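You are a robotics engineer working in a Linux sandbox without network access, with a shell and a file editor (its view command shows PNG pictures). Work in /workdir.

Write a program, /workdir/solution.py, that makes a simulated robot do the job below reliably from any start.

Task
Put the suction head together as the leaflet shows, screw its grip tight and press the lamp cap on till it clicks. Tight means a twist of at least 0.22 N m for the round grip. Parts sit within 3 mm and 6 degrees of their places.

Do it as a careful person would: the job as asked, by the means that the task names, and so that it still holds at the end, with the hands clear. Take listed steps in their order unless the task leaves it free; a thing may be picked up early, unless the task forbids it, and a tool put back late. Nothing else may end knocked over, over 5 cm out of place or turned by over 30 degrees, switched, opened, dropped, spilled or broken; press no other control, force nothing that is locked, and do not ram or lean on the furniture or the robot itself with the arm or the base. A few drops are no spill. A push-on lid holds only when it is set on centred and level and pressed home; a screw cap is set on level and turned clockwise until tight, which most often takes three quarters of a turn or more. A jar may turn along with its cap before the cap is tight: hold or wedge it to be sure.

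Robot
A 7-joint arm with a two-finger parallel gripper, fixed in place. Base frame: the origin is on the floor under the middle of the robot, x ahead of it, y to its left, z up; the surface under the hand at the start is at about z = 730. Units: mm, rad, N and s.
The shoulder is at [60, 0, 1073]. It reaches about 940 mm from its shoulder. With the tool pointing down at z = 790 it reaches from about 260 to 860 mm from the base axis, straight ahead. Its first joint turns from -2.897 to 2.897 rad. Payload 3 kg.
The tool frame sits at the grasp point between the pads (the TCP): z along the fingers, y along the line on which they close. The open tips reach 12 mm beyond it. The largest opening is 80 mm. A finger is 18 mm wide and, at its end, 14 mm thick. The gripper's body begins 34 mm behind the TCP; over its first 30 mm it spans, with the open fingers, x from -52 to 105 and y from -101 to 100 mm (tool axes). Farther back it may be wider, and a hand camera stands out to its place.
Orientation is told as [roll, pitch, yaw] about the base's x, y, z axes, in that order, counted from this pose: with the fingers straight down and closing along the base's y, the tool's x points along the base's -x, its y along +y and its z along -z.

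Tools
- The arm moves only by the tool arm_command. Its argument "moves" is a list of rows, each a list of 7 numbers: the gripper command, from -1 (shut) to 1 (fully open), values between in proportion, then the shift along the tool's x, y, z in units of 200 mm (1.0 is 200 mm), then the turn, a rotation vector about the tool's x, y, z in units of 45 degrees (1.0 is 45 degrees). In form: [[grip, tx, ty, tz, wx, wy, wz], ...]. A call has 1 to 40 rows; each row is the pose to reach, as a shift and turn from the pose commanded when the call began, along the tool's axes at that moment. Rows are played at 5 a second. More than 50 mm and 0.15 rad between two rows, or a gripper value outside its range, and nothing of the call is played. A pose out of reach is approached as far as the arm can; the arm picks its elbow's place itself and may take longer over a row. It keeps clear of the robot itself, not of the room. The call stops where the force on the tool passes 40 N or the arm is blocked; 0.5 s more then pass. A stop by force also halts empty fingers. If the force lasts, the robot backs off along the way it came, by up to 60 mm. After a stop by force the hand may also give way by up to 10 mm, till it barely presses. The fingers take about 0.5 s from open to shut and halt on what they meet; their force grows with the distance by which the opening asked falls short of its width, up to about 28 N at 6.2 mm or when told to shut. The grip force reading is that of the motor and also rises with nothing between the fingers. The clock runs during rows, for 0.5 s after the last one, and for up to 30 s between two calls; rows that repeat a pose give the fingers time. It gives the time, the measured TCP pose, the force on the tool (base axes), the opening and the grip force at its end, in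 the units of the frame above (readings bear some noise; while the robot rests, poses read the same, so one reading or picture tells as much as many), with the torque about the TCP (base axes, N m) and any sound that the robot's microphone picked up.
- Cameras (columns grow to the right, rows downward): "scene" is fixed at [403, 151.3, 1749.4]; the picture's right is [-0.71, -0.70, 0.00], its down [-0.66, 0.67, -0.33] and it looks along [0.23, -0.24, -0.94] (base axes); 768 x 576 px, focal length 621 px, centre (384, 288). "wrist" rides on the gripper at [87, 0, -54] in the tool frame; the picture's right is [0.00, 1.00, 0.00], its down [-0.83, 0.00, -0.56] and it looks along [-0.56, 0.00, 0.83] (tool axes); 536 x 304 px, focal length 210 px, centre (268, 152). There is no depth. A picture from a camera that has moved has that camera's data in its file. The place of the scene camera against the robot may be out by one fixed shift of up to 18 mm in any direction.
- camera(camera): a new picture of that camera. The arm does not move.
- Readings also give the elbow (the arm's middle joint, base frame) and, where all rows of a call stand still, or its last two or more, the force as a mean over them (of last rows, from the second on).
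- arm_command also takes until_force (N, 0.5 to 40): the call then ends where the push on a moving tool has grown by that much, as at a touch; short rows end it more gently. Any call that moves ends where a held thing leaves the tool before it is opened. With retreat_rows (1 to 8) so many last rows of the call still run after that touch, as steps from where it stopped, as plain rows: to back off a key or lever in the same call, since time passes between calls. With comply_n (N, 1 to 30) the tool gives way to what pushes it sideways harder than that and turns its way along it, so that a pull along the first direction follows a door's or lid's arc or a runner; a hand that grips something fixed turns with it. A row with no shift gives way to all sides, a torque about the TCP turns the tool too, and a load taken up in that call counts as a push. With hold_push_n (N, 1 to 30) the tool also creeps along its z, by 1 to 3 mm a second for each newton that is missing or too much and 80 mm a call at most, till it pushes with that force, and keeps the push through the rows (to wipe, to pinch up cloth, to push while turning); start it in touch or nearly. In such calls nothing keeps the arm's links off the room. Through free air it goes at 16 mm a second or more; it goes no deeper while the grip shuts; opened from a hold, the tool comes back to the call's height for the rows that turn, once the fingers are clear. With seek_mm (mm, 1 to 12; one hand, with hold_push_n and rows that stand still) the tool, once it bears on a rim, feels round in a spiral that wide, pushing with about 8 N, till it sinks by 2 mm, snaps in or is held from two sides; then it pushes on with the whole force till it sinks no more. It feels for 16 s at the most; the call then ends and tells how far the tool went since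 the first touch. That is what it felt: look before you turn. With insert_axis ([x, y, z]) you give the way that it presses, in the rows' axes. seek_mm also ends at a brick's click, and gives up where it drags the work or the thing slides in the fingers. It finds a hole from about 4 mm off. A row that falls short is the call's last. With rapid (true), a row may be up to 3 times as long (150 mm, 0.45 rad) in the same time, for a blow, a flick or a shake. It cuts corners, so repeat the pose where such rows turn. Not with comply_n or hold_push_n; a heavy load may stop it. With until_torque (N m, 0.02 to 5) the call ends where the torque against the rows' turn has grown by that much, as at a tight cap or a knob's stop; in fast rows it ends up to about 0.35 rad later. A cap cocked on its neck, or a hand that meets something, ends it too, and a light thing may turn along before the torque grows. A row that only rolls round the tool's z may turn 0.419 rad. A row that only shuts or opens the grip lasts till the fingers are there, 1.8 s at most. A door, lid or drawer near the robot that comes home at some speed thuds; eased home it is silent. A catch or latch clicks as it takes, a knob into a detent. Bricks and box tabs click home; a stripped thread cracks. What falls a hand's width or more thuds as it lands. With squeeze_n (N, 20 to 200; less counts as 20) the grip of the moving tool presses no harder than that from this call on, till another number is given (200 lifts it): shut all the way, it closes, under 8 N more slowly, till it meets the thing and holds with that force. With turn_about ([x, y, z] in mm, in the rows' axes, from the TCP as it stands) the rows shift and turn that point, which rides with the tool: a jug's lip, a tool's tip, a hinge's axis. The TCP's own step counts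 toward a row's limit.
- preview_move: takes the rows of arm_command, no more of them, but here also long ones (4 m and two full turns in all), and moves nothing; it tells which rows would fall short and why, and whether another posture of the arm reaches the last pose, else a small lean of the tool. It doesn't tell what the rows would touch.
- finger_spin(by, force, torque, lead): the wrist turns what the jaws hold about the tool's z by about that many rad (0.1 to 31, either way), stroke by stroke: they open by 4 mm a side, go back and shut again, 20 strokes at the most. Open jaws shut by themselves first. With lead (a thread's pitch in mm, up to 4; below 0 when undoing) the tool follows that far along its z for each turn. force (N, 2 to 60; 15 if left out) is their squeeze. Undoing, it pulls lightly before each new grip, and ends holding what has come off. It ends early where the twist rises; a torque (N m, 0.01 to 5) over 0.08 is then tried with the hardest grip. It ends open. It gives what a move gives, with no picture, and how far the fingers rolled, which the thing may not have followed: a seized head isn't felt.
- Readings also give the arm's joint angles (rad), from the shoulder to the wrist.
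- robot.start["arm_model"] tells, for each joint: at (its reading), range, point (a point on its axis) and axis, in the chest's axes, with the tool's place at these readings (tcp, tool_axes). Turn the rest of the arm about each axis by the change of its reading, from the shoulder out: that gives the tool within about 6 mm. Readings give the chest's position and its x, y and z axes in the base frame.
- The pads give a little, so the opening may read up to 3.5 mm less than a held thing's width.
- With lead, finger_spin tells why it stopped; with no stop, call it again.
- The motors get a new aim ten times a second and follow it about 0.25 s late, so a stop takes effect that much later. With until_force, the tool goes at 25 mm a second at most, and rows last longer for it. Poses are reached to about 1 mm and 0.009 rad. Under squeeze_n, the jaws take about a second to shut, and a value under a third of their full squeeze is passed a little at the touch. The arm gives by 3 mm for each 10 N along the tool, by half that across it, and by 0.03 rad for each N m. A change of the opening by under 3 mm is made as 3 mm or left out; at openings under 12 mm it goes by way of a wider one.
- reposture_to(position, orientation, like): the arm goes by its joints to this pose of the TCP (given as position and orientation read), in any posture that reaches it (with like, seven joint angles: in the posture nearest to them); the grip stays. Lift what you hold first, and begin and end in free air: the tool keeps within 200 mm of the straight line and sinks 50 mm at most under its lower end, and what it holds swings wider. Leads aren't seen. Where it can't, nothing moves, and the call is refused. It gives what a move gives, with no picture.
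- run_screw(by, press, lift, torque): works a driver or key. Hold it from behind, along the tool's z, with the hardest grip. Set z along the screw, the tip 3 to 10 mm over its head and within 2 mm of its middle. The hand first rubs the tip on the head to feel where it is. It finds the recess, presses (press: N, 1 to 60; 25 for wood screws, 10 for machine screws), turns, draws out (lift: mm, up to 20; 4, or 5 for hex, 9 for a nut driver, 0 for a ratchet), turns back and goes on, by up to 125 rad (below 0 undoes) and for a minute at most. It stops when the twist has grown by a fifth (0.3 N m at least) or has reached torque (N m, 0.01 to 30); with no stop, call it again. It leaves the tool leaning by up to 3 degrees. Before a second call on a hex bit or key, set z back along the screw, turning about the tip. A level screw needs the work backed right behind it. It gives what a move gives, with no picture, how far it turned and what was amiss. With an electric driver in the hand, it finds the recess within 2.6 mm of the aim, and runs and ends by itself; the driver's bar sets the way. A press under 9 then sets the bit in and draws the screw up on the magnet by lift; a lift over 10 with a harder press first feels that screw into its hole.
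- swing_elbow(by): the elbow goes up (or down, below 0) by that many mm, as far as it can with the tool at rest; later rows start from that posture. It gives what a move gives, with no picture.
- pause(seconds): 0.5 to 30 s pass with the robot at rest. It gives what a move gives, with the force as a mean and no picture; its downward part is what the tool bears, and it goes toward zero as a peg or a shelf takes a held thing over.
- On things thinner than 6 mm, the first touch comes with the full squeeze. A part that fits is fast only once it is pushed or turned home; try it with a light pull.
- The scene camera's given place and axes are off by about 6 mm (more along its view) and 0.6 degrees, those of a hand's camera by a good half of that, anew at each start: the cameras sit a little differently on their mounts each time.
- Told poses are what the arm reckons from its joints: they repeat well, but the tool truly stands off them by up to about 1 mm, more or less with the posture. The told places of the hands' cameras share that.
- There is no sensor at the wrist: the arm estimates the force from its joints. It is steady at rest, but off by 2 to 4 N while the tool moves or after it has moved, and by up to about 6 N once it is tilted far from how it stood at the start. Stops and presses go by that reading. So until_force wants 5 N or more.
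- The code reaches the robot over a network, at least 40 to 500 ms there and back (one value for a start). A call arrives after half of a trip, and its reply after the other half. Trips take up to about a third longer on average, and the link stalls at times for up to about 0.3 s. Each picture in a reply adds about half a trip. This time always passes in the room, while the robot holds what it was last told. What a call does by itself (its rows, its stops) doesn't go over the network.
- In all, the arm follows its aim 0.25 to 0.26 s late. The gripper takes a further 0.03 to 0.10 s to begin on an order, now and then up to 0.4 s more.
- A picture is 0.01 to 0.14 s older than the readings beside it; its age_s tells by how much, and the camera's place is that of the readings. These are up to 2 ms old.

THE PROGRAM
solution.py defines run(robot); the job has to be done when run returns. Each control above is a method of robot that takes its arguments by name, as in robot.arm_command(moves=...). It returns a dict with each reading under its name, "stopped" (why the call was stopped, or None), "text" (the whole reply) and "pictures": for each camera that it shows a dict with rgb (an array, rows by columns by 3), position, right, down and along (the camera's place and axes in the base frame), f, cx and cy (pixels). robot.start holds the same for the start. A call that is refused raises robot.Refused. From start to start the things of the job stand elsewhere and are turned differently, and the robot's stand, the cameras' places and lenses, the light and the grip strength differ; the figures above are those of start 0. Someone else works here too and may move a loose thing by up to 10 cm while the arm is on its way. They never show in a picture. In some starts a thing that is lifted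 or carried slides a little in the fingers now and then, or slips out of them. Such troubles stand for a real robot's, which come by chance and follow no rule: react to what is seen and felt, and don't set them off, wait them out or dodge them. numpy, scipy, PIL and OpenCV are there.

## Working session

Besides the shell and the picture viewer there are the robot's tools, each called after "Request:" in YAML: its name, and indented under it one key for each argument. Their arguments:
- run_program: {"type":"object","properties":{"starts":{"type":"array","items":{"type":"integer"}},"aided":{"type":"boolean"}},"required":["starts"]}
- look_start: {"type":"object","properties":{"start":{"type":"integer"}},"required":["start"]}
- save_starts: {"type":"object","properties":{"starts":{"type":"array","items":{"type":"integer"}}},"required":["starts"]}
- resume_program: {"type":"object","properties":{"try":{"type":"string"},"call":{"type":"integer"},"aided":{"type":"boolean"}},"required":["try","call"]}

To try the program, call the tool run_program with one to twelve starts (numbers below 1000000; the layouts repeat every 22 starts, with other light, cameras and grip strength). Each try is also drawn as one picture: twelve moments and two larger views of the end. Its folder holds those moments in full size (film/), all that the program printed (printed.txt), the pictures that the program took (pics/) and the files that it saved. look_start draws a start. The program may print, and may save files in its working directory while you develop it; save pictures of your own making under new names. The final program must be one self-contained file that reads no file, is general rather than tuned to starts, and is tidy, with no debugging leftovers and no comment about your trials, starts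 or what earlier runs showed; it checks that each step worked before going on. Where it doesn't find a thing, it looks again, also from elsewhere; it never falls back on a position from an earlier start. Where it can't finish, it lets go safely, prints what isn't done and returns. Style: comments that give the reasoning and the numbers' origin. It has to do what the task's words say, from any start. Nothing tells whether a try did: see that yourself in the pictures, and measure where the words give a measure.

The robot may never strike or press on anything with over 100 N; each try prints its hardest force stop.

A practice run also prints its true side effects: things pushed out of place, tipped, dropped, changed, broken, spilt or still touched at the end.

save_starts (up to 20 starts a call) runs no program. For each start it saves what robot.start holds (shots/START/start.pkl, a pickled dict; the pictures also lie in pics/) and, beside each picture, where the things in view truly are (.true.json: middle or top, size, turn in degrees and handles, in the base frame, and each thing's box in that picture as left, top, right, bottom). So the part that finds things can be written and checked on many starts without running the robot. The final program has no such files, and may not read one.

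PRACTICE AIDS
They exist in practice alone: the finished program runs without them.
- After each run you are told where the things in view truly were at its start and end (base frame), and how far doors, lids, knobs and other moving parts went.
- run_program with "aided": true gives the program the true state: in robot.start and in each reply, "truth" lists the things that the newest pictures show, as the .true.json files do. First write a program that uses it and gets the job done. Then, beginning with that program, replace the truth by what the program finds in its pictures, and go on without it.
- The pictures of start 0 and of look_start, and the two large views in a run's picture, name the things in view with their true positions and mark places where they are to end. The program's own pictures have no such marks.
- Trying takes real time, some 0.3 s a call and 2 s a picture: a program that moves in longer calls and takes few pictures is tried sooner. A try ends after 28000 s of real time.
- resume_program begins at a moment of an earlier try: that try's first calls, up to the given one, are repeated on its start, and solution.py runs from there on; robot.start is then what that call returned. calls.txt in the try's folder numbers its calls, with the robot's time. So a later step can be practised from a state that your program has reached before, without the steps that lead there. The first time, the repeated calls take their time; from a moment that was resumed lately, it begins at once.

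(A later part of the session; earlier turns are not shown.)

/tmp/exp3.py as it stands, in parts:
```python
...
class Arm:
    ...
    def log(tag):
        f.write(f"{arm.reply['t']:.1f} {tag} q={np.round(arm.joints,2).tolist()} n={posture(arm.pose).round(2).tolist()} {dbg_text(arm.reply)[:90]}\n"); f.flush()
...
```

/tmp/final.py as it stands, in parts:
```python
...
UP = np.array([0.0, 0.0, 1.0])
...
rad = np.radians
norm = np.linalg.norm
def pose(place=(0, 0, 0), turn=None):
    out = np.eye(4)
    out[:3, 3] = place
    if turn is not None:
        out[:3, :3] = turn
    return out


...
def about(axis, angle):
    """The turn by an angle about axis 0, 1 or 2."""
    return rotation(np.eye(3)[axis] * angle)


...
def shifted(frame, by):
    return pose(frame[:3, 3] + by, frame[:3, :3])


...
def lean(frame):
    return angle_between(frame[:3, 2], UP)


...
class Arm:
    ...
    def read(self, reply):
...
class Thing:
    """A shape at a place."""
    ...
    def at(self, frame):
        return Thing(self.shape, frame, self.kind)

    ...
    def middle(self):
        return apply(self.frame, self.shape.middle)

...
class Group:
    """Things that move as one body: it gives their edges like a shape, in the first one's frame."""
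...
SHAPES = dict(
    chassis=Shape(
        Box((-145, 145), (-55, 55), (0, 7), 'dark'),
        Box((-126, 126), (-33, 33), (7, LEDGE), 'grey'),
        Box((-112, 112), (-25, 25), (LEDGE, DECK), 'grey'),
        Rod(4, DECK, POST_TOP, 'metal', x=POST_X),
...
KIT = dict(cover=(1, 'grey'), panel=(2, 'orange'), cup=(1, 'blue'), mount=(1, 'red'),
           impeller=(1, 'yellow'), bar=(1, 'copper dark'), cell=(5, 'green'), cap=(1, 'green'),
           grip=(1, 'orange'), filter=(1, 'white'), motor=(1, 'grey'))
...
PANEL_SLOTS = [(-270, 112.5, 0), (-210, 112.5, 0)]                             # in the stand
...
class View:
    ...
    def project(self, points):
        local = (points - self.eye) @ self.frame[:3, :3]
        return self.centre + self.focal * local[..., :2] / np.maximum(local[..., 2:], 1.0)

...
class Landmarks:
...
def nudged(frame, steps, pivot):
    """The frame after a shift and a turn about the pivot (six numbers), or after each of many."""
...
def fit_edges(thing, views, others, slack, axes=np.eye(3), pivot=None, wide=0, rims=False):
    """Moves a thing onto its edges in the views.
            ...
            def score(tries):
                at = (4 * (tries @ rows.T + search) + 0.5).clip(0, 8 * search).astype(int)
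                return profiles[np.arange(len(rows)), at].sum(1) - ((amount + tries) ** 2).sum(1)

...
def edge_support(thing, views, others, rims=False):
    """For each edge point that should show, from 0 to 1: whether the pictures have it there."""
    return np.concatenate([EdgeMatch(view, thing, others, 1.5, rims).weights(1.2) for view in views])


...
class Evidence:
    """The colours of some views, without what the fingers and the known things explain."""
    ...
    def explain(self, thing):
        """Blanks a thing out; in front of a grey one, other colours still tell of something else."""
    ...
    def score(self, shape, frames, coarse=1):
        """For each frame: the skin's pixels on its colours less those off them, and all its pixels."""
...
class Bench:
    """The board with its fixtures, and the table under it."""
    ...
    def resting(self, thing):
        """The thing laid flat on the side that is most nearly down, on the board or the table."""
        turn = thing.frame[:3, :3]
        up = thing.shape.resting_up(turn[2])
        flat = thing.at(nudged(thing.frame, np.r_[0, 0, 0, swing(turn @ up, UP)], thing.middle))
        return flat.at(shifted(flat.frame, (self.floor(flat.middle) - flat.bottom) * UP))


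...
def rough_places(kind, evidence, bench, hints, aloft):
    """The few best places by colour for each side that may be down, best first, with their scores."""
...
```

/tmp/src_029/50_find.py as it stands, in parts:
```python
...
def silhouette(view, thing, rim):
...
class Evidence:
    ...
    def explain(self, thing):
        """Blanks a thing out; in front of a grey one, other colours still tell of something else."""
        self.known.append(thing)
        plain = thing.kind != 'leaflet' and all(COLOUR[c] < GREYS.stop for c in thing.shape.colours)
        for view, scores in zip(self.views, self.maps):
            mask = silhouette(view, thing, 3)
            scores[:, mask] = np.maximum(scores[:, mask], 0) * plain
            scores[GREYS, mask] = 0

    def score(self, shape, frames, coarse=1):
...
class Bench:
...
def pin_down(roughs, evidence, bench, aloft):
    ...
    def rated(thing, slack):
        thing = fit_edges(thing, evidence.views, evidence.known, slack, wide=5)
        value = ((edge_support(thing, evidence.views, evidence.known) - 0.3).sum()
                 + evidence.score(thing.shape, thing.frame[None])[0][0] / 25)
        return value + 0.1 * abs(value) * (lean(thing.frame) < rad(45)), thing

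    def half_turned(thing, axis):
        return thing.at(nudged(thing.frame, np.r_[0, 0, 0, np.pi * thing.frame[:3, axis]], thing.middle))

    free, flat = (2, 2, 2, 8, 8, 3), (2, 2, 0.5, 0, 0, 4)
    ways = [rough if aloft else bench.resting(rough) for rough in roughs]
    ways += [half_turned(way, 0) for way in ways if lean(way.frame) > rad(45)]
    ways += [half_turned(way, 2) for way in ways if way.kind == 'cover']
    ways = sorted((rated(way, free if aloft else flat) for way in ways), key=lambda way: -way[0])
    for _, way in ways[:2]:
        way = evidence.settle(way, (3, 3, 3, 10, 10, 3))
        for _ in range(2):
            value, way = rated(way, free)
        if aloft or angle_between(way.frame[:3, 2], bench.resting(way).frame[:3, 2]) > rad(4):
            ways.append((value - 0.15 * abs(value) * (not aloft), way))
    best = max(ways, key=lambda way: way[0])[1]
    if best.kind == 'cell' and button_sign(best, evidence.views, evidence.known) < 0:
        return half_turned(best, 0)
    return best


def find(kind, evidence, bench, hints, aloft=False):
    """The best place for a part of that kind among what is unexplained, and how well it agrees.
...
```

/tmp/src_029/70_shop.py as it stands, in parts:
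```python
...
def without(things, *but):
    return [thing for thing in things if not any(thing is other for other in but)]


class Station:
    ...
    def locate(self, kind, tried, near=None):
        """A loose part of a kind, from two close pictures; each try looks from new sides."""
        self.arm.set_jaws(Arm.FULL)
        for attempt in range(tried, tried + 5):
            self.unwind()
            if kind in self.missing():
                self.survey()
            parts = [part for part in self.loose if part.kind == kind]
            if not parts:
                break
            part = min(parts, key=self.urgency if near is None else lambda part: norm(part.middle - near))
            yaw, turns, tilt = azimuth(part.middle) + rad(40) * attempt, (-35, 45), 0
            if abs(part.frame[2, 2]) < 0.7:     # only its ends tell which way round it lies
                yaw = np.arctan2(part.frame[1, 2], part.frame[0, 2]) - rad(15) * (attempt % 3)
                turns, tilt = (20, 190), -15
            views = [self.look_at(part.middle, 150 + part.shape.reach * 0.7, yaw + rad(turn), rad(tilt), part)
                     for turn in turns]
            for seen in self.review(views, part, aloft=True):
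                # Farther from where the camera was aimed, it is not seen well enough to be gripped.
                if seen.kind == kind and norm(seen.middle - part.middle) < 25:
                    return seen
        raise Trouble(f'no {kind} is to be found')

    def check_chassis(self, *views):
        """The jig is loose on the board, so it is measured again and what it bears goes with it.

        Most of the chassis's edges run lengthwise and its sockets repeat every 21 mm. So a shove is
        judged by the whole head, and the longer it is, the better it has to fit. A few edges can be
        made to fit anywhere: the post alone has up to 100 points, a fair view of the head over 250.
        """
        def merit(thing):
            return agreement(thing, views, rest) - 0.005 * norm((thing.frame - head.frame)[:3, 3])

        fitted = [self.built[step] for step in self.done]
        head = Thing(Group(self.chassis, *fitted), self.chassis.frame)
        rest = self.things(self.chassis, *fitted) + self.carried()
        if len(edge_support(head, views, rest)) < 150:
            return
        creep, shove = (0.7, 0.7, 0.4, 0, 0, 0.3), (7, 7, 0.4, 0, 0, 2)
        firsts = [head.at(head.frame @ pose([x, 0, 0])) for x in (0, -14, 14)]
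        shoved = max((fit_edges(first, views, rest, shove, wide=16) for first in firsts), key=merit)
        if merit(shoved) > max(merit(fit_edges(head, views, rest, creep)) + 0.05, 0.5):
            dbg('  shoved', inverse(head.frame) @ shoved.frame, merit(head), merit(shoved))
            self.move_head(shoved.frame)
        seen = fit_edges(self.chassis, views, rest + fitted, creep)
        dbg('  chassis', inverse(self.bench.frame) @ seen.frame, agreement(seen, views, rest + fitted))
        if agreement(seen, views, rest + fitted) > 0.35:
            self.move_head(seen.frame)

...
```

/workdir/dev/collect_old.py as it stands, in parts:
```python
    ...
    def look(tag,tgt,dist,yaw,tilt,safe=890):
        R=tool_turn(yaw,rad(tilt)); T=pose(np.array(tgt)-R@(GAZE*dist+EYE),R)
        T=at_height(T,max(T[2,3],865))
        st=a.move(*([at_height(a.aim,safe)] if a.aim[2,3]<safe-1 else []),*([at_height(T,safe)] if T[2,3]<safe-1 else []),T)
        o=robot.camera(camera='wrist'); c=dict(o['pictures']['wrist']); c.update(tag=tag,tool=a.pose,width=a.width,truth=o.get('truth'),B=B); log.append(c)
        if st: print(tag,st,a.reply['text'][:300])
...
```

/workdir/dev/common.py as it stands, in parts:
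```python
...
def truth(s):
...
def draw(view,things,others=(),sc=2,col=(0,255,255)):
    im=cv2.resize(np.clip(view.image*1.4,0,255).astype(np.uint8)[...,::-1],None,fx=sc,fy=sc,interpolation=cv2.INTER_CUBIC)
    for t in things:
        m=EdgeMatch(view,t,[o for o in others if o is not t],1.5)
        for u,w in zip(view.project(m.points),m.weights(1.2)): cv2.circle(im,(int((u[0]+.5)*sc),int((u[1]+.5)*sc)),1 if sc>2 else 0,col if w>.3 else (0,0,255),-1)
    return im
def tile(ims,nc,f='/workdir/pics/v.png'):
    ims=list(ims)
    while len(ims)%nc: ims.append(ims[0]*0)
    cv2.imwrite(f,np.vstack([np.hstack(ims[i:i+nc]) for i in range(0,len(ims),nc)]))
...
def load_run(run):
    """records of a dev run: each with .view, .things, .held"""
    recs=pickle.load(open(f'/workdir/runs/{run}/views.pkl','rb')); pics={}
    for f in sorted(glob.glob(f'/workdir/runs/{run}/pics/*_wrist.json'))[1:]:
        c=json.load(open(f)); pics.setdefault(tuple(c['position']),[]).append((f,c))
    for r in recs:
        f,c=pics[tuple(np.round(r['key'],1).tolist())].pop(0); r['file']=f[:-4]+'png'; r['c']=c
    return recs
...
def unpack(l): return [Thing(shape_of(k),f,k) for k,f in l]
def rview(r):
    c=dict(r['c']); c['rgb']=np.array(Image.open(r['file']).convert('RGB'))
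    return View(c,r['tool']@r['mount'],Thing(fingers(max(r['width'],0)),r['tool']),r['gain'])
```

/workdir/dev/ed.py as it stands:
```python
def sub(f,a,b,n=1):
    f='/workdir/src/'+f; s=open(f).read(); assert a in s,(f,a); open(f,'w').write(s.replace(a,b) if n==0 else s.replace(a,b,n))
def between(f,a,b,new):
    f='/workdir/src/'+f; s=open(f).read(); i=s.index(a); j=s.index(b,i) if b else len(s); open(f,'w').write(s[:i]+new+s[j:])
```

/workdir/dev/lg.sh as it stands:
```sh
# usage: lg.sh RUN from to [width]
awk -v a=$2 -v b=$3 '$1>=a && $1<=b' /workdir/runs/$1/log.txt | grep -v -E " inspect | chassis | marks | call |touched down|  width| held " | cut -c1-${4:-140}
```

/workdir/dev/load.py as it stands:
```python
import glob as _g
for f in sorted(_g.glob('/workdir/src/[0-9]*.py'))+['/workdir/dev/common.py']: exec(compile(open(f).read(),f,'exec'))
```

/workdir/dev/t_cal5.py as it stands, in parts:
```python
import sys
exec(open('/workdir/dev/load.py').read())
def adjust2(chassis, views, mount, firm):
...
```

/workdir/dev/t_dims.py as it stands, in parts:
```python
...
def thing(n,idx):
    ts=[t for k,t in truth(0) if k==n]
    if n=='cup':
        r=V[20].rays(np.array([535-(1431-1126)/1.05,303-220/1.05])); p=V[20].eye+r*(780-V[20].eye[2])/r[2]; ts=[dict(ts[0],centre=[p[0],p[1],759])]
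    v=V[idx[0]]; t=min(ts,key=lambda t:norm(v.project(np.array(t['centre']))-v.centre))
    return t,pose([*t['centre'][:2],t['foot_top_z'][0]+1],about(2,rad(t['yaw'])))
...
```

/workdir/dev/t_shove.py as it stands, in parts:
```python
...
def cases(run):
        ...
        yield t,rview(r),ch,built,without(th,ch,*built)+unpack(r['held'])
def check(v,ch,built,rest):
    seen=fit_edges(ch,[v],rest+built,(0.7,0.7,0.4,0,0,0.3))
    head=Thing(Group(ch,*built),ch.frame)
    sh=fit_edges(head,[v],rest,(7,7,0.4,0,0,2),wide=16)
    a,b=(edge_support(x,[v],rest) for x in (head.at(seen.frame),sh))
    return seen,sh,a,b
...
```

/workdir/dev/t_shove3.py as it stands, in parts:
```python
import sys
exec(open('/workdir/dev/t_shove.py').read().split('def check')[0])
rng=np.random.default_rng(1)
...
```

View /workdir/pics/v.png

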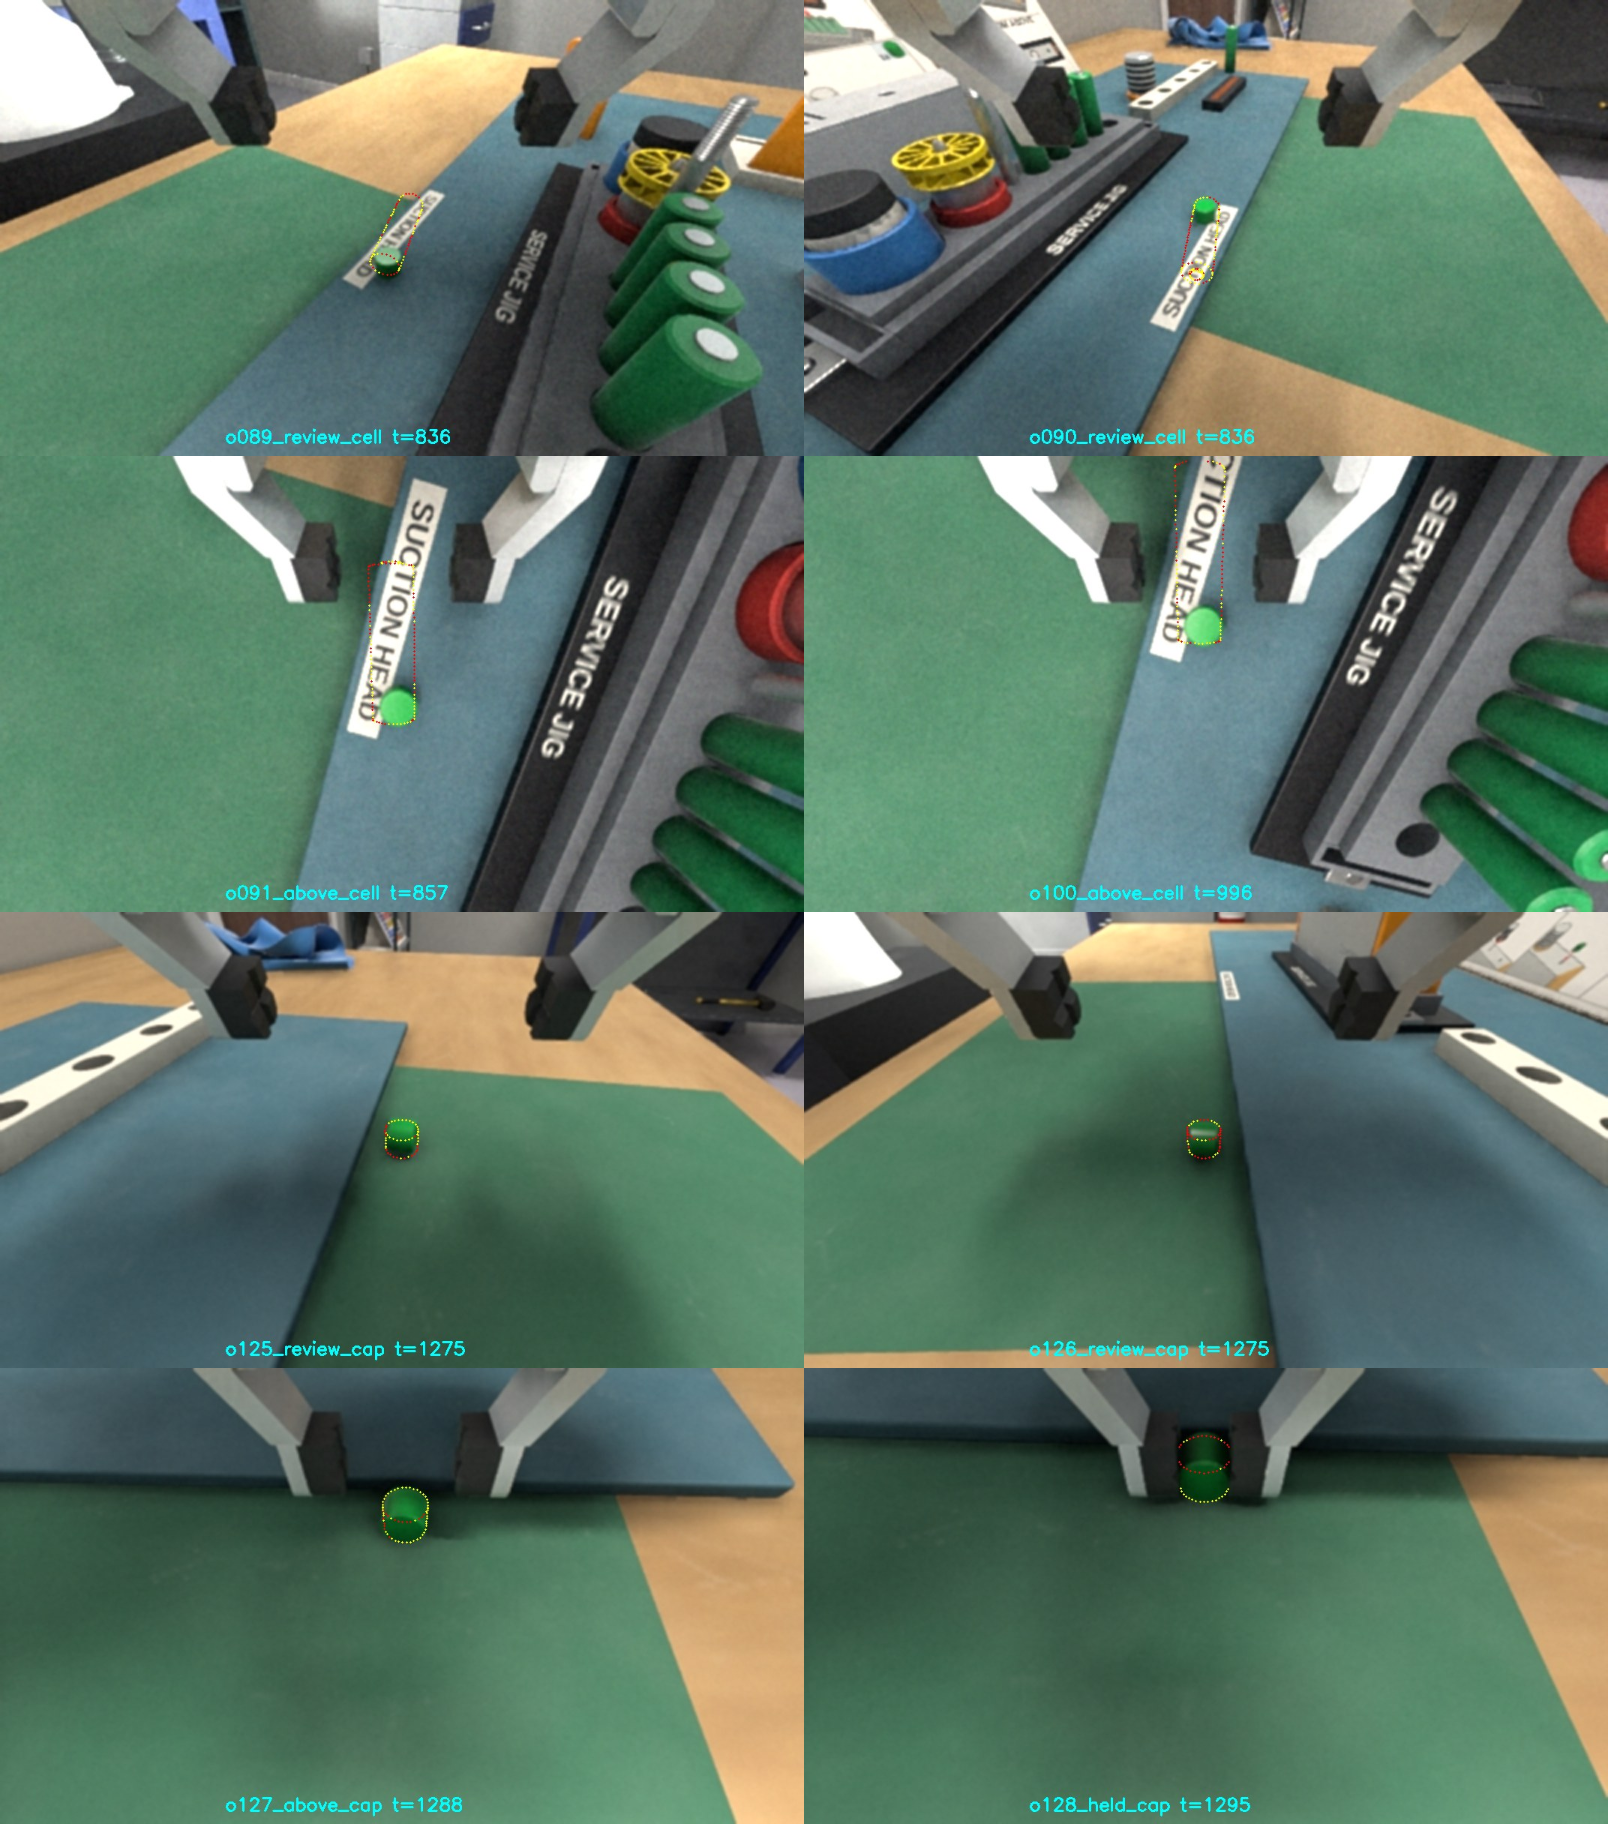

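```bash
cd /workdir; cat src/95_dev.py | sed -n 1,117p | grep -n "def dbg_record" -A14; ls dev; cat > /tmp/t.py <<'E'
exec(open('/workdir/dev/load.py').read())
recs=load_run('030_start131'); rs=[r for r in recs if 1257<r['t']<1276]; print([r['t'] for r in rs])
views=[rview(r) for r in rs]; th=unpack(rs[-1]['things']); ch=[t for t in th if t.kind=='chassis'][0]
known=[t for t in th if t.kind!='cap']; bench=Bench(ch.frame)
for k in range(4):
    ev=Evidence(views,known)
    pl=rough_places('cap',ev,bench,[],False)
    print([(round(s),t.middle.round(1).tolist(),round(np.degrees(lean(t.frame)))) for s,t in pl[:6]])
    for s,t in pl[:4]:
        w=fit_edges(bench.resting(t),views,known,(2,2,.5,0,0,4),wide=5); e=edge_support(w,views,known)
        print('   ',w.middle.round(1),w.frame[:3,2].round(2),round(e.mean(),2),round((e-.3).sum(),1),round(ev.score(w.shape,w.frame[None])[0][0]/25,1))
for yaw in (-94,-4,86,176):
  for ax in (0,):
    t=Thing(SHAPES['cap'],pose([0,0,0],about(2,rad(yaw))@about(1,rad(90))),'cap'); t=t.at(shifted(t.frame,[481,-269,738]-t.middle))
    w=fit_edges(t,views,known,(2,2,.5,0,0,4),wide=5); e=edge_support(w,views,known)
    print(yaw,w.middle.round(1),w.frame[:3,2].round(2),round(e.mean(),2),round((e-.3).sum(),1),round(ev.score(w.shape,w.frame[None])[0][0]/25,1))
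ims=[]
for v in views:
    c=v.project(np.array([481,-269,738.])).astype(int); im=np.clip(v.image*1.6,0,255).astype(np.uint8)[c[1]-25:c[1]+25,c[0]-25:c[0]+25,::-1]
    ims.append(cv2.resize(im,None,fx=10,fy=10,interpolation=cv2.INTER_CUBIC))
tile(ims,2)
E
python3 /tmp/t.py
```

```text
28:def dbg_record(picture):
29-    j = _D['job']
30-    pack = lambda ts: [(t.kind, t.frame.copy()) for t in ts]
31-    _D['views'].append(dict(t=j.arm.reply['t'], tool=j.arm.pose.copy(), width=j.arm.width, mount=j.mount, gain=j.gain, things=pack(j.things()), held=pack(j.carried()), key=picture['position']))
32-class _Counter:
33-    def __init__(s, robot): s._r, s.n = robot, 0
34-    def __getattr__(s, k):
35-        a = getattr(s._r, k)
36-        if k in ('start', 'Refused'): return a
37-        def call(**kw):
38-            s.n += 1
39-            return a(**kw)
40-        return call
41-def dbg_snapshot(j):
42-    pack = lambda ts: [(t.kind, t.frame.copy()) for t in ts]
build.sh
cal.pkl
col.pkl
collect_old.py
common.py
ed.py
final.py
fitjig.py
hand.py
lg.sh
lib0.py
load.py
mont.py
ov.py
par.sh
plans.py
resume.py
rsum.sh
sum.sh
t_cal.py
t_cal2.py
t_cal3.py
t_cal4.py
t_cal5.py
t_cal6.py
t_col.py
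t_depth.py
t_dims.py
t_dims2.py
t_find.py
t_fix.py
t_h3.py
t_h4.py
t_held.py
t_leaf.py
t_map.py
t_marks.py
t_plan.py
t_rand.py
t_shove.py
t_shove2.py
t_shove3.py
t_sim.py
t_slide.py
t_slide2.py
t_snap.py
t_why.py
tri.py
[1265.5, 1275.2]
[(827, [480.1, -268.9, 736.2], 180), (827, [480.4, -267.8, 735.7], 0), (823, [480.4, -269.1, 736.5], 90), (787, [480.3, -269.5, 736.7], 90), (764, [480.0, -269.0, 736.5], 90)]
    [ 480.8 -270.7  734.9] [-0. -0. -1.] 0.4 14.4 26.5
    [ 480.2 -267.4  735.4] [0. 0. 1.] 0.43 13.3 32.1
    [ 480.7 -268.4  735.6] [-0.01  1.    0.  ] 0.38 10.0 31.3
    [ 480.6 -268.3  736.9] [-0.99  0.11  0.  ] 0.65 43.1 29.0
[(844, [480.5, -269.2, 735.8], 0), (831, [480.2, -268.9, 736.6], 90), (803, [480.2, -268.9, 736.6], 90), (758, [480.3, -267.4, 735.5], 180), (745, [480.1, -269.4, 736.6], 90)]
    [ 480.2 -267.3  735.3] [0. 0. 1.] 0.47 17.0 30.5
    [ 480.6 -268.1  736.2] [ 0.01 -1.    0.  ] 0.44 17.4 31.8
    [ 480.9 -266.6  735.6] [-0.14 -0.99  0.  ] 0.43 15.8 28.0
    [ 480.9 -270.5  735. ] [ 0. -0. -1.] 0.4 13.8 27.0
[(843, [480.2, -269.4, 735.8], 0), (819, [480.3, -269.0, 736.4], 90), (793, [480.1, -269.4, 736.7], 90), (766, [480.4, -268.6, 735.8], 180), (739, [480.6, -269.3, 736.2], 90)]
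    [ 480.1 -267.2  735.3] [0. 0. 1.] 0.44 14.8 30.8
    [ 480.7 -268.1  736.1] [-0.03 -1.    0.  ] 0.43 15.9 30.2
    [ 479.5 -268.7  736.4] [ 0.99 -0.15  0.  ] 0.6 39.8 28.7
    [ 480.8 -270.6  734.9] [ 0. -0. -1.] 0.4 14.7 27.5
[(828, [479.9, -268.4, 736.8], 90), (825, [480.4, -268.4, 736.0], 0), (819, [480.1, -269.0, 736.5], 90), (775, [480.3, -267.6, 735.8], 180), (774, [480.2, -269.4, 736.5], 90)]
    [ 479.9 -266.8  735.4] [ 0.17 -0.98  0.  ] 0.44 17.4 29.1
    [ 480.2 -267.4  735.4] [0. 0. 1.] 0.44 14.9 32.1
    [ 480.7 -268.2  736.2] [-0.01 -1.    0.  ] 0.43 16.1 30.2
    [ 480.9 -270.5  735. ] [-0.  0. -1.] 0.41 16.4 28.0
-94 [ 480.6 -267.8  736.7] [-0.02 -1.    0.  ] 0.4 12.1 32.5
-4 [ 479.4 -268.2  737.1] [ 1.   -0.05  0.  ] 0.6 39.5 27.0
86 [ 479.7 -266.   737.5] [-0.02  1.    0.  ] 0.36 7.7 26.6
176 [ 480.6 -268.3  737.2] [-1.    0.07  0.  ] 0.63 41.6 28.4
```

View /workdir/pics/v.png

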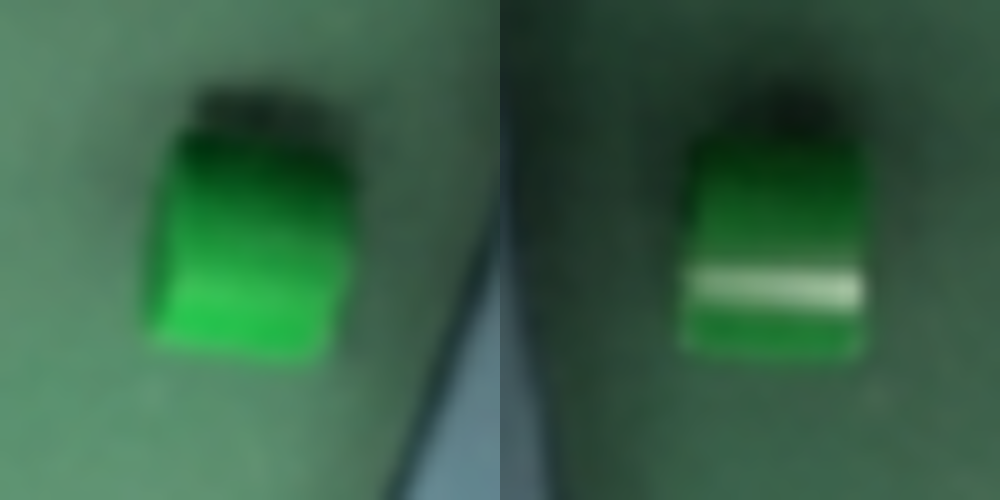

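```bash
cd /workdir; cat runs/02[3-689]_*/log.txt runs/030_*/log.txt | grep TROUBLE | cut -d' ' -f3- | sed 's/in row [0-9]*//; s/[0-9][0-9]* mm/N mm/' | cut -c1-60 | sort | uniq -c | sort -rn; ls -d runs/02[3-689]_* runs/030_* | wc -l; cat dev/t_find.py; cat dev/par.sh
```

```text
     20 cell stopped : the held thing left the tool; the commanded p
     11 motor stopped : the held thing left the tool; the commanded 
      8 panel stopped : the held thing left the tool; the commanded 
      6 cell stopped : the force on the tool passed its limit at 40 
      6 cell no cell is to be found
      4 grip stopped : the held thing left the tool; the commanded p
      3 motor the motor does not sit in the jaws as it should
      3 cup the cup cannot be reached
      3 cup no cup is to be found
      2 panel the arm fell short
      2 mount something is in the way of setting the mount down
      2 cell the jaws closed to N mm on the cell
      1 panel the panel does not go in
      1 panel something is in the way of setting the panel down
      1 mount the mount does not go in
      1 mount stopped : the held thing left the tool; the commanded 
      1 motor the hand touched something on its way down to the moto
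      1 grip the grip does not go in
      1 filter the filter does not go in
      1 filter stopped : the held thing left the tool; the commanded
      1 filter no filter is to be found
      1 cup stopped : the held thing left the tool; the commanded po
      1 cover stopped : the held thing left the tool; the commanded 
      1 cell the cell does not sit in the jaws as it should
      1 cap the cap does not sit in the jaws as it should
      1 cap the cap does not go in
65
exec(open('dev/load.py').read())
import sys
CAL=pickle.load(open('dev/cal.pkl','rb'))
for s in [int(a) for a in sys.argv[1:]]:
    P=load_pics(f'runs/006_start{s}'); g=board_gain(P[0]); M,CH=CAL[s]
    V=[mkview(c,M,gain=g) for c in P[:10]]; b=Bench(CH); t0=time.time(); b.add_leaflet(V); lf=b.local(b.fixtures[-1].frame[:3,3])[0]
    ev=Evidence(V,b.fixtures+[Thing(SHAPES['chassis'],CH,'chassis')]); TR=truth(s); ok=[]
    for kind,(n,_) in KIT.items():
        for _ in range(n):
            DEBUG.clear(); th=find(kind,ev,b)
            if th is None: print('  ',kind,'NOT FOUND',[np.round(d[1:],2) for d in DEBUG[1::2]]); continue
            d=DEBUG[-1]; ev.explain(th)
            ts=[t for k,t in TR if k==kind]
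            if not ts: print('  ',kind,'no truth',th.middle.round()); continue
            t=min(ts,key=lambda t:norm(th.middle-t['centre'])); e=th.middle-t['centre']; le=np.degrees(lean(th.frame))
            dy=0 if th.shape.round else np.degrees(wrap((heading(th.frame)-rad(t['yaw']))*(1 if kind=='cover' else 2)))
            if norm(e)>5.5 or abs(le-t['tilt'])>4 or abs(dy)>3: print('  ',kind,e.round(),'lean',round(le),t['tilt'],'dyaw',round(dy),'score',round(d[1]),round(d[1]/d[2],2),'sup',round(d[3],2),DEBUG[-2])
            else: ok.append((round(d[1]/d[2],2).item(),round(d[3],2).item(),kind))
    print(s,'leaflet',round(lf),round(time.time()-t0,1),min(ok),min(ok,key=lambda o:o[1]),flush=True)
export OMP_NUM_THREADS=1 OPENBLAS_NUM_THREADS=1
timeout 560 python3 -u $1 $2 > /tmp/a.txt 2>&1 & timeout 560 python3 -u $1 $3 > /tmp/b.txt 2>&1; wait; cat /tmp/a.txt /tmp/b.txt
```

```bash
cd /workdir; sh dev/lg.sh 030_start129 440 470 170 | grep -v "call"; echo; awk '$1>=570 && $1<=610' runs/030_start129/log.txt | cut -c1-150; echo; awk '$1>=1110 && $1<=1175' runs/030_start128/log.txt | cut -c1-150; echo; awk '$1>=1050 && $1<=1112' runs/030_start123/log.txt | cut -c1-150
```

```text
441   before grip [0.47,0.3,-0.1] 0.52
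452  seating yaw 83.02 short 0 gap 7.05
457 TROUBLE cell the cell does not sit in the jaws as it should
457 STEP cell 8.00 shaken
461  put down cell@[600.7,210.0,770.9]/0 yaw 90.00 tilt 15.15

570   width 17.20 18 38.00 [0.9,-1.3,-0.8]
571   held [-0.21,0.04,-0.01]r[0.0,-0.0,-0.0] 0.59 slid [-0.14,-0.0,-0.65]r[0.0,-1.0,-0.0] 0.64 -0.03 
575    marks 0.87 [0.93,0.85,0.93,0.85] 53
575  seating yaw -87.24 short 0 gap 7.41
581    marks 0.76 [0.33,0.93,0.33,0.93] 42
581   chassis [0.87,0.18,0.04]r[-0.0,0.0,-0.1] 0.72
584    marks 0.87 [0.91,0.91] 47
584   shoved [-1.62,-0.41,-0.22]r[0.0,-0.0,0.0] 0.46 0.70
584   chassis [-1.11,-0.25,-0.15]r[-0.0,0.0,-0.0] 0.72
587    marks 0.91 [0.97,0.97] 43
587   chassis [-0.85,0.03,-0.01]r[-0.0,0.0,-0.0] 0.71
592   lowered left 17.58 off [0.21,0.71] [0.6,-1.9,0.0] 
602   lowered left -0.12 off [-2.6,-0.36] [2.4,-1.9,-0.6] SEEK
606   chassis [-0.64,-0.56,0.13]r[-0.0,0.0,-0.2] 0.70
606   seated [0.35,-0.38,0.82] 0.14 0.66
606 STEP cell 50.00 
606   call 389

1110   held [-0.25,0.03,-0.01]r[0.0,-0.0,-0.0] 0.76 slid [-0.14,0.0,-0.35]r[0.0,-0.4,0.0] 0.78 0.00 
1114    marks 0.95 [0.88,0.99,0.88,0.99] 203
1114  seating yaw 44.96 short 0 gap 15
1117    marks 0.98 [0.99,0.98,0.99,0.98] 194
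1117   chassis [-0.23,0.05,0.0]r[0.0,0.0,0.0] 0.82
1121    marks 0.97 [0.94,0.98,0.94,0.98] 191
1121   chassis [-0.15,0.14,0.1]r[0.0,0.0,0.0] 0.81
1126   lowered left 16.86 off [-0.15,0.29] [-1.5,1.8,0.2] 
1143   lowered left 4.67 off [-0.35,-2.1] [5.6,4.0,7.6] SEEK
1147   shoved [-0.56,-1.93,0.37]r[0.0,0.0,0.3] 0.36 0.83
1147   chassis [-0.11,-1.92,0.3]r[0.0,0.0,0.3] 0.79
1147   seated [-0.52,-0.27,4.65] 0.11 0.78

1051    marks 1.00 [1.0,1.0,1.0,1.0] 192
1051   dipped 60.65 0.01
1055   lowered left 0.05 off [-0.11,0.32] [-2.0,-1.1,-0.3] 
1060   shoved [1.48,0.1,-1.94]r[-0.0,-0.0,-0.1] 0.42 0.64
1060   chassis [1.4,-0.07,-3.09]r[-0.0,-0.0,-0.0] 0.83
1060   seated [-0.03,0.1,2.62] 0.52 0.66
1060 STEP grip -12.80 
1060   call 676
1074   find  grip@[769.1,-113.4,762.5]/0 3928.62 0.72
1074  grasp grip@[769.1,-113.4,762.5]/0 pitch 0 at [0.0,0.0,44.5] w 36 54 yaw 19 tilt 0 gap 15 strain 0.50
1079   before grip [0.0,0.19,-0.0] 0.74
1088   width 35.30 36 39.40 [-1.4,-2.4,2.5]
1090   held [0.13,0.06,-0.02]r[0.0,-0.0,0.0] 0.77 slid [0.51,0.0,-0.52]r[0.0,-0.3,0.0] 0.80 -0.01 
1092    STOP stopped in row 4: the held thing left the tool; the commanded pose is now the measured one [768.6,-113.7,868.2] [-1.4,-2.2,-0.2]
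1092 TROUBLE grip stopped in row 4: the held thing left the tool; the commanded pose is 
1092 STEP grip -12.80 shaken
1092   call 698
1108   shoved [-2.65,-0.2,0.7]r[0.0,0.0,0.0] 0.58 0.67
1108   chassis [-0.51,-0.25,-1.79]r[-0.0,-0.0,-0.1] 0.72
1108   inspect cover 988 0.80
1108 STEP grip -12.80 
1108   call 710
```

```bash
cd /workdir; for r in runs/028_* runs/029_* runs/030_*; do grep "  chassis \[" $r/log.txt | tr -d '[]' | awk -v r=$r '{split($3,a,"[,r]"); if (a[3]>1||a[3]<-1) print r,$1,$3,$4}'; done; cat > /tmp/t.py <<'E'
exec(open('/workdir/dev/t_shove.py').read().split('def check')[0])
for t,v,ch,built,rest in cases('030_start123'):
    if t==1060:
        head=Thing(Group(ch,*built),ch.frame); print(len(edge_support(head,[v],rest)))
        h2=head.at(head.frame@pose([1.48,.1,-1.94]))
        tile([draw(v,[head],rest,sc=3),draw(v,[h2],rest,sc=3)],1)
E
python3 /tmp/t.py
```

```text
runs/030_start123 1060 1.4,-0.07,-3.09r-0.0,-0.0,-0.0 0.83
runs/030_start123 1108 -0.51,-0.25,-1.79r-0.0,-0.0,-0.1 0.72
runs/030_start123 1180 -0.88,0.2,-1.49r-0.0,-0.0,-0.1 0.77
runs/030_start123 1184 -1.07,-0.06,-1.28r0.0,0.0,0.0 0.78
runs/030_start123 1194 -0.99,0.09,-1.23r-0.0,-0.0,-0.0 0.76
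runs/030_start123 1268 -0.69,0.11,-1.29r-0.0,-0.0,-0.0 0.70
runs/030_start123 1330 -1.01,-0.4,-1.15r-0.0,-0.0,-0.2 0.83
152
```

View /workdir/pics/v.png

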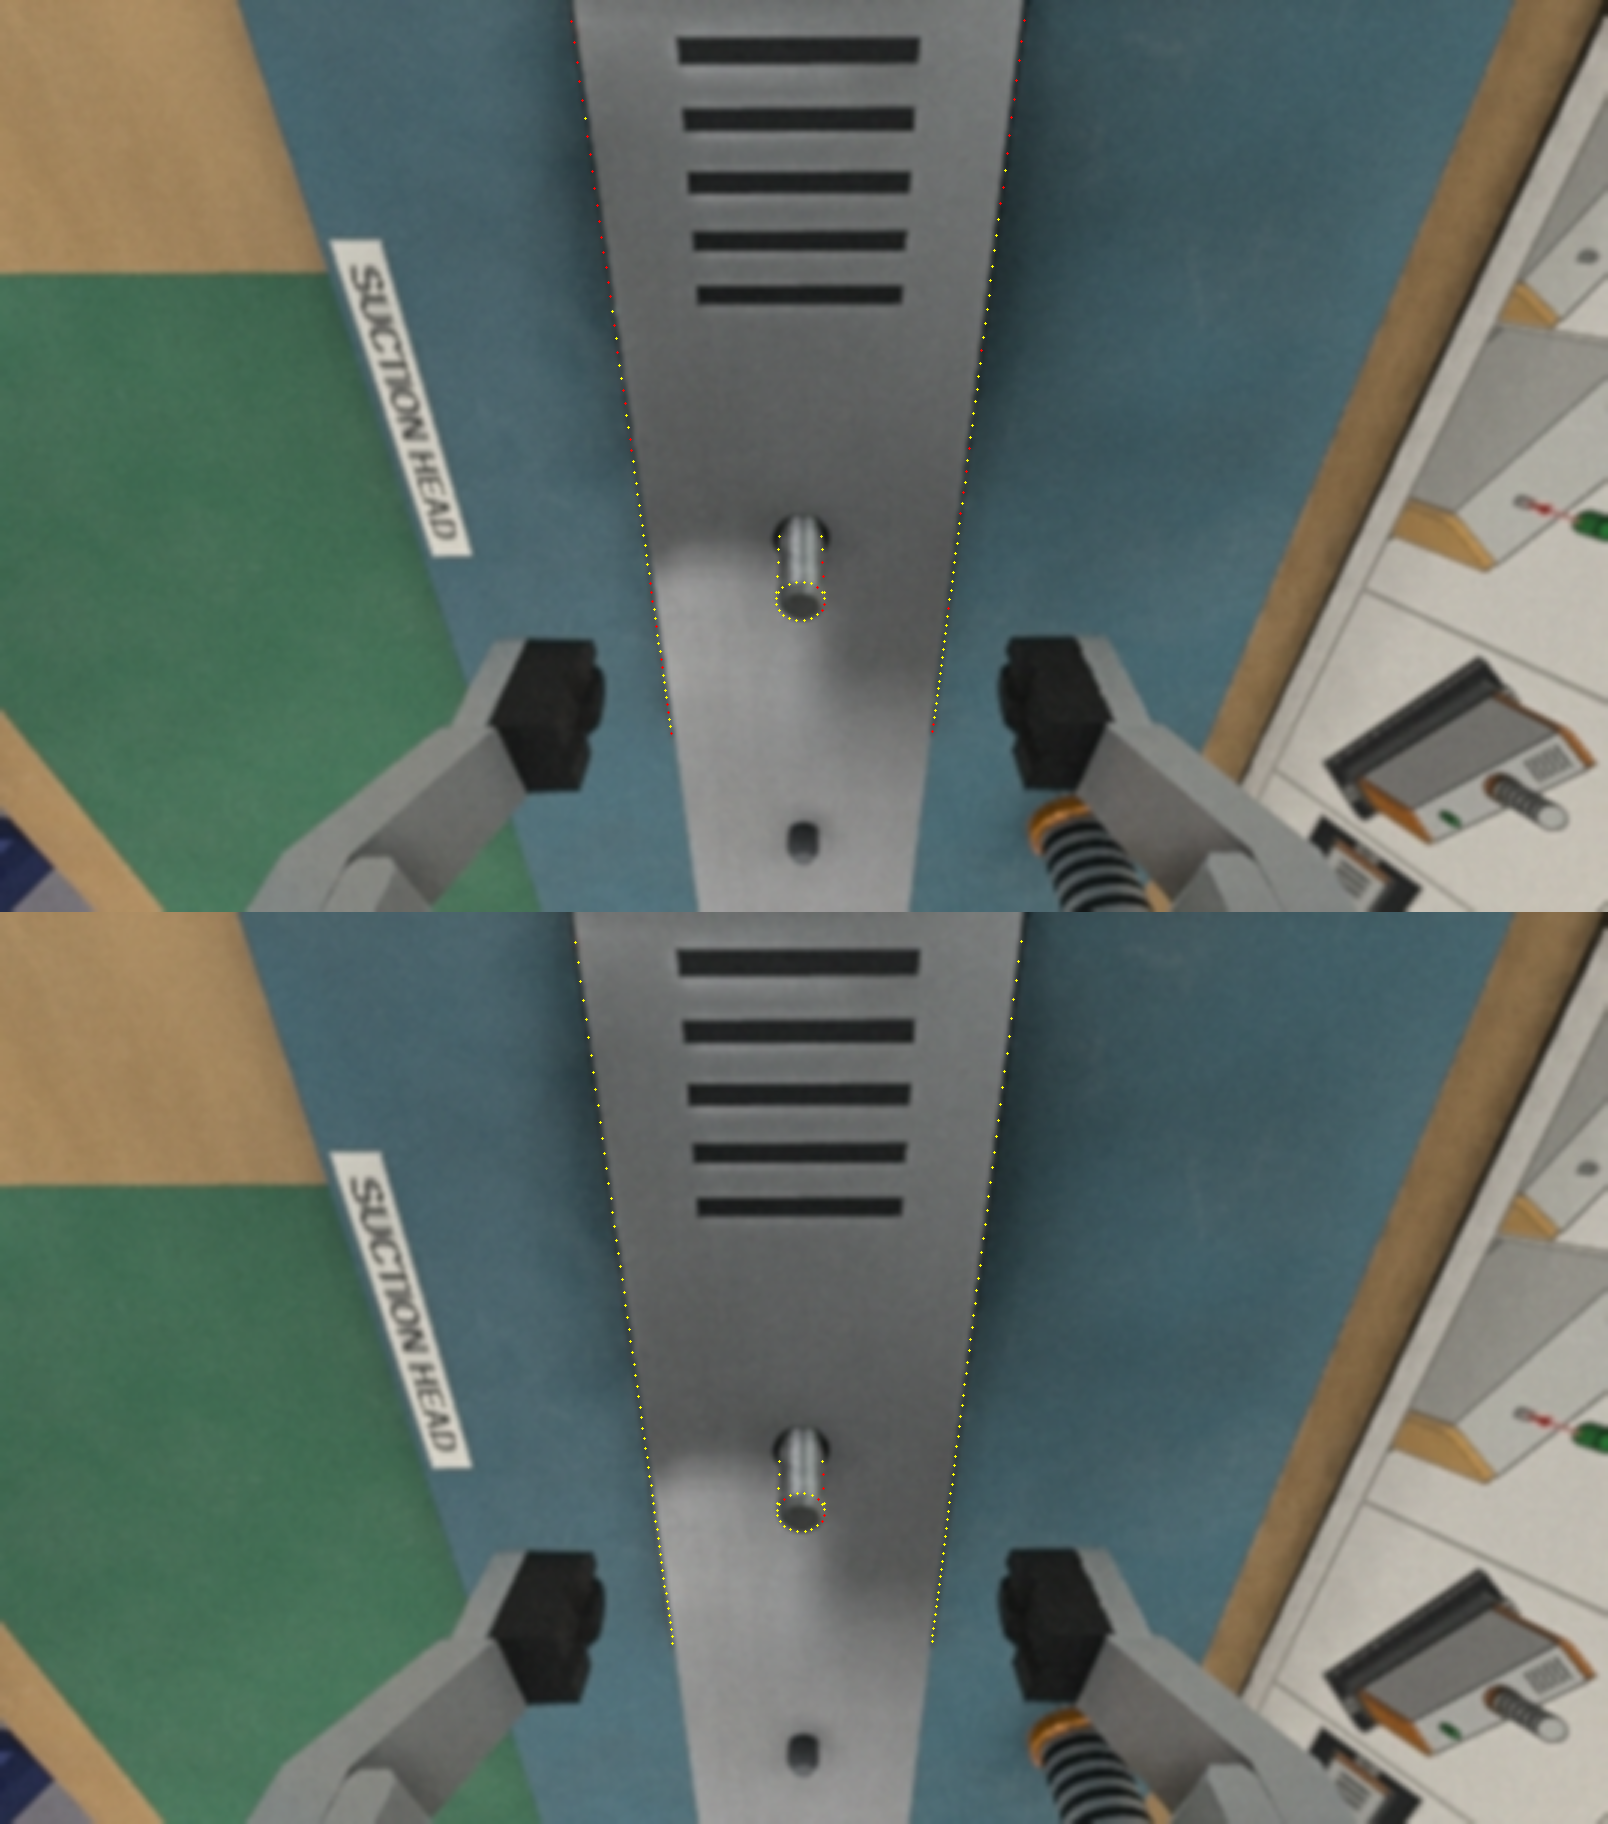

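```bash
cd /workdir; cat > /tmp/t.py <<'E'
exec(open('/workdir/dev/load.py').read())
R=[r for f in sorted(glob.glob('/tmp/sh3_*.pkl')) for r in pickle.load(open(f,'rb'))]
print(sorted((r['a']['n'],r['nb']) for r in R)[:40])
E
python3 /tmp/t.py
cat > /tmp/e.py <<'E'
exec(open('/workdir/dev/ed.py').read())
sub('50_find.py', """            mask = silhouette(view, thing, 3)
            scores[:, mask] = np.maximum(scores[:, mask], 0) * plain
""", """            mask = silhouette(view, thing, 3)
            if thing.kind != 'label':           # which lies flat, so that nothing can be behind it
                scores[:, mask] = np.maximum(scores[:, mask], 0) * plain
""")
between('50_find.py', "    def half_turned(thing, axis):", "    ways = sorted((rated(way, free", """    def turned(thing, axis, angle=np.pi):
        return thing.at(nudged(thing.frame, np.r_[0, 0, 0, angle * axis], thing.middle))

    free, flat = (2, 2, 2, 8, 8, 3), (2, 2, 0.5, 0, 0, 4)
    ways = [rough if aloft else bench.resting(rough) for rough in roughs]
    # The cap is about as long as it is wide, so its colours do not tell which way it lies.
    ways += [turned(way, UP, rad(angle)) for way in ways for angle in (45, 90, 135)
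             if way.kind == 'cap' and abs(way.frame[2, 2]) < 0.7]
    ways += [turned(way, way.frame[:3, 0]) for way in ways if lean(way.frame) > rad(45)]
    ways += [turned(way, way.frame[:3, 2]) for way in ways if way.kind == 'cover']
""")
sub('50_find.py', "return half_turned(best, 0)", "return turned(best, best.frame[:3, 0])")
sub('70_shop.py', """                # Farther from where the camera was aimed, it is not seen well enough to be gripped.
                if seen.kind == kind and norm(seen.middle - part.middle) < 25:
""", """                # If it is off the camera's aim, or its ends were not in view, it needs another look.
                ends_seen = abs(seen.frame[2, 2]) > 0.7 or abs(seen.frame[:3, 2] @ part.frame[:3, 2]) > 0.7
                if seen.kind == kind and norm(seen.middle - part.middle) < 25 and ends_seen:
""")
E
python3 /tmp/e.py
cat > dev/t_refind.py <<'E'
# repeats the close finds of recorded runs; prints those that differ from the pose that was then gripped
import sys
exec(open('/workdir/dev/load.py').read())
only=sys.argv[2].split(',') if len(sys.argv)>2 else ['cap','cell']
for run in sys.argv[1].split(','):
    recs=load_run(run); L=open(f'/workdir/runs/{run}/log.txt').read().split('\n'); n=0
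    for l in L:
        m=re.match(r'(\d+)  grasp (\w+)@\[([^\]]*)\]/(\d+)',l)
        if not m or m[2] not in only: continue
        t=int(m[1]); p=np.array(eval(m[3])); rs=[r for r in recs if r['t']<=t+.6][-2:]
        if not (m[2]=='cap' or int(m[4])>20 or norm(p-[640,0,740])<200): continue
        views=[rview(r) for r in rs]; th=unpack(rs[-1]['things']); ch=[x for x in unpack(recs[8]['things']) if x.kind=='chassis'][0]
        c=[x for x in th if x.kind==m[2]]
        if not c: continue
        me=min(c,key=lambda x:norm(x.middle-p)); ev=Evidence(views,without(th,me)); b=Bench(ch.frame)
        f,share=find(m[2],ev,b,[me.frame]); n+=1
        if f is None or norm(f.middle-p)>2 or abs(np.degrees(lean(f.frame))-int(m[4]))>10 or share<.5:
            print(run,t,m[2],p,m[4],'->',None if f is None else (f.middle.round(1),f.frame[:3,2].round(2),round(share,2)),flush=True)
    print(run,n)
E
sh dev/par.sh dev/t_refind.py 030_start130,030_start131,026_start109,025_start87,029_start112,029_start118 030_start124,030_start126,030_start129,029_start113,029_start116,029_start120
```

```text
[(178, 13), (180, 12), (185, 12), (203, 14), (220, 12), (225, 12), (240, 12), (250, 12), (253, 10), (253, 12), (257, 0), (258, 0), (263, 12), (268, 12), (268, 12), (272, 12), (273, 10), (275, 10), (276, 10), (280, 10), (281, 10), (282, 0), (284, 12), (285, 12), (286, 10), (289, 12), (290, 14), (293, 10), (294, 10), (295, 11), (295, 11), (295, 12), (296, 10), (297, 12), (298, 11), (298, 11), (299, 10), (301, 10), (301, 11), (301, 11)]
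030_start130 836 cell [515.2  41.8 746.2] 90 -> None
030_start130 871 cell [514.6  36.6 746.7] 90 -> None
030_start130 931 cell [513.8  46.7 747.1] 90 -> None
030_start130 971 cell [515.4  38.9 745.9] 90 -> None
030_start130 1033 cell [514.4  41.4 737.6] 115 -> None
030_start130 8
030_start131 1275 cap [ 480.2 -267.4  735.2] 0 -> (array([ 480.5, -268.3,  736.9]), array([-1.  ,  0.02, -0.  ]), np.float64(0.65))
030_start131 6
026_start109 5
025_start87 5
029_start112 1
029_start118 3
030_start124 7
030_start126 6
030_start129 4
029_start113 4
029_start116 4
029_start120 4
```

```bash
cd /workdir; cat > /tmp/e.py <<'E'
exec(open('/workdir/dev/ed.py').read())
sub('70_shop.py', "made to fit anywhere: the post alone has up to 100 points, a fair view of the head over 250.", "made to fit anywhere: a part close before the camera leaves 150 points, a fair view has 250.")
sub('70_shop.py', "views, rest)) < 150:", "views, rest)) < 220:")
E
python3 /tmp/e.py
cat > dev/t_survey.py <<'E'
import sys
exec(open('/workdir/dev/load.py').read())
for run in sys.argv[1].split(','):
    recs=load_run(run); s=int(run.split('start')[1])
    for r in recs[:6]: r['mount'],r['gain']=recs[6]['mount'],recs[6]['gain']
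    views=[rview(r) for r in recs[:4]+recs[6:12]]; th=unpack(recs[12]['things']); known=[x for x in th if x.kind not in KIT]
    b=Bench([x for x in th if x.kind=='chassis'][0].frame); ev=Evidence(views,known); TR=truth(s); out=[]
    for kind,(n,_) in KIT.items():
        for _ in range(n):
            f,share=find(kind,ev,b,[b.frame@pose(p) for p in PANEL_SLOTS if kind=='panel'])
            if f is None: out.append((kind,'none')); continue
            ev.explain(f); ts=[t for k,t in TR if k==kind]
            if not ts: continue
            t=min(ts,key=lambda t:norm(f.middle-t['centre']))
            if norm(f.middle-t['centre'])>6 or abs(np.degrees(lean(f.frame))-t['tilt'])>10: out.append((kind,f.middle.round().tolist(),round(np.degrees(lean(f.frame))),t['tilt'],round(share,2)))
    print(run,out,flush=True)
E
sh dev/par.sh dev/t_survey.py $(ls runs | grep ^029 | paste -sd,) $(ls runs | grep ^030 | paste -sd,)
```

```text
029_start110 []
029_start111 []
029_start112 []
029_start113 []
029_start114 []
029_start115 []
029_start116 []
029_start117 []
029_start118 []
029_start119 []
029_start120 []
029_start121 []
030_start122 [('motor', [870.0, 207.0, 744.0], 108, 90, np.float64(0.5))]
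030_start123 []
030_start124 [('panel', 'none'), ('panel', [763.0, 263.0, 767.0], 90, 0, np.float64(0.39))]
030_start125 []
030_start126 []
030_start127 []
030_start128 []
030_start129 []
030_start130 []
030_start131 []
030_start145 []
030_start150 []
```

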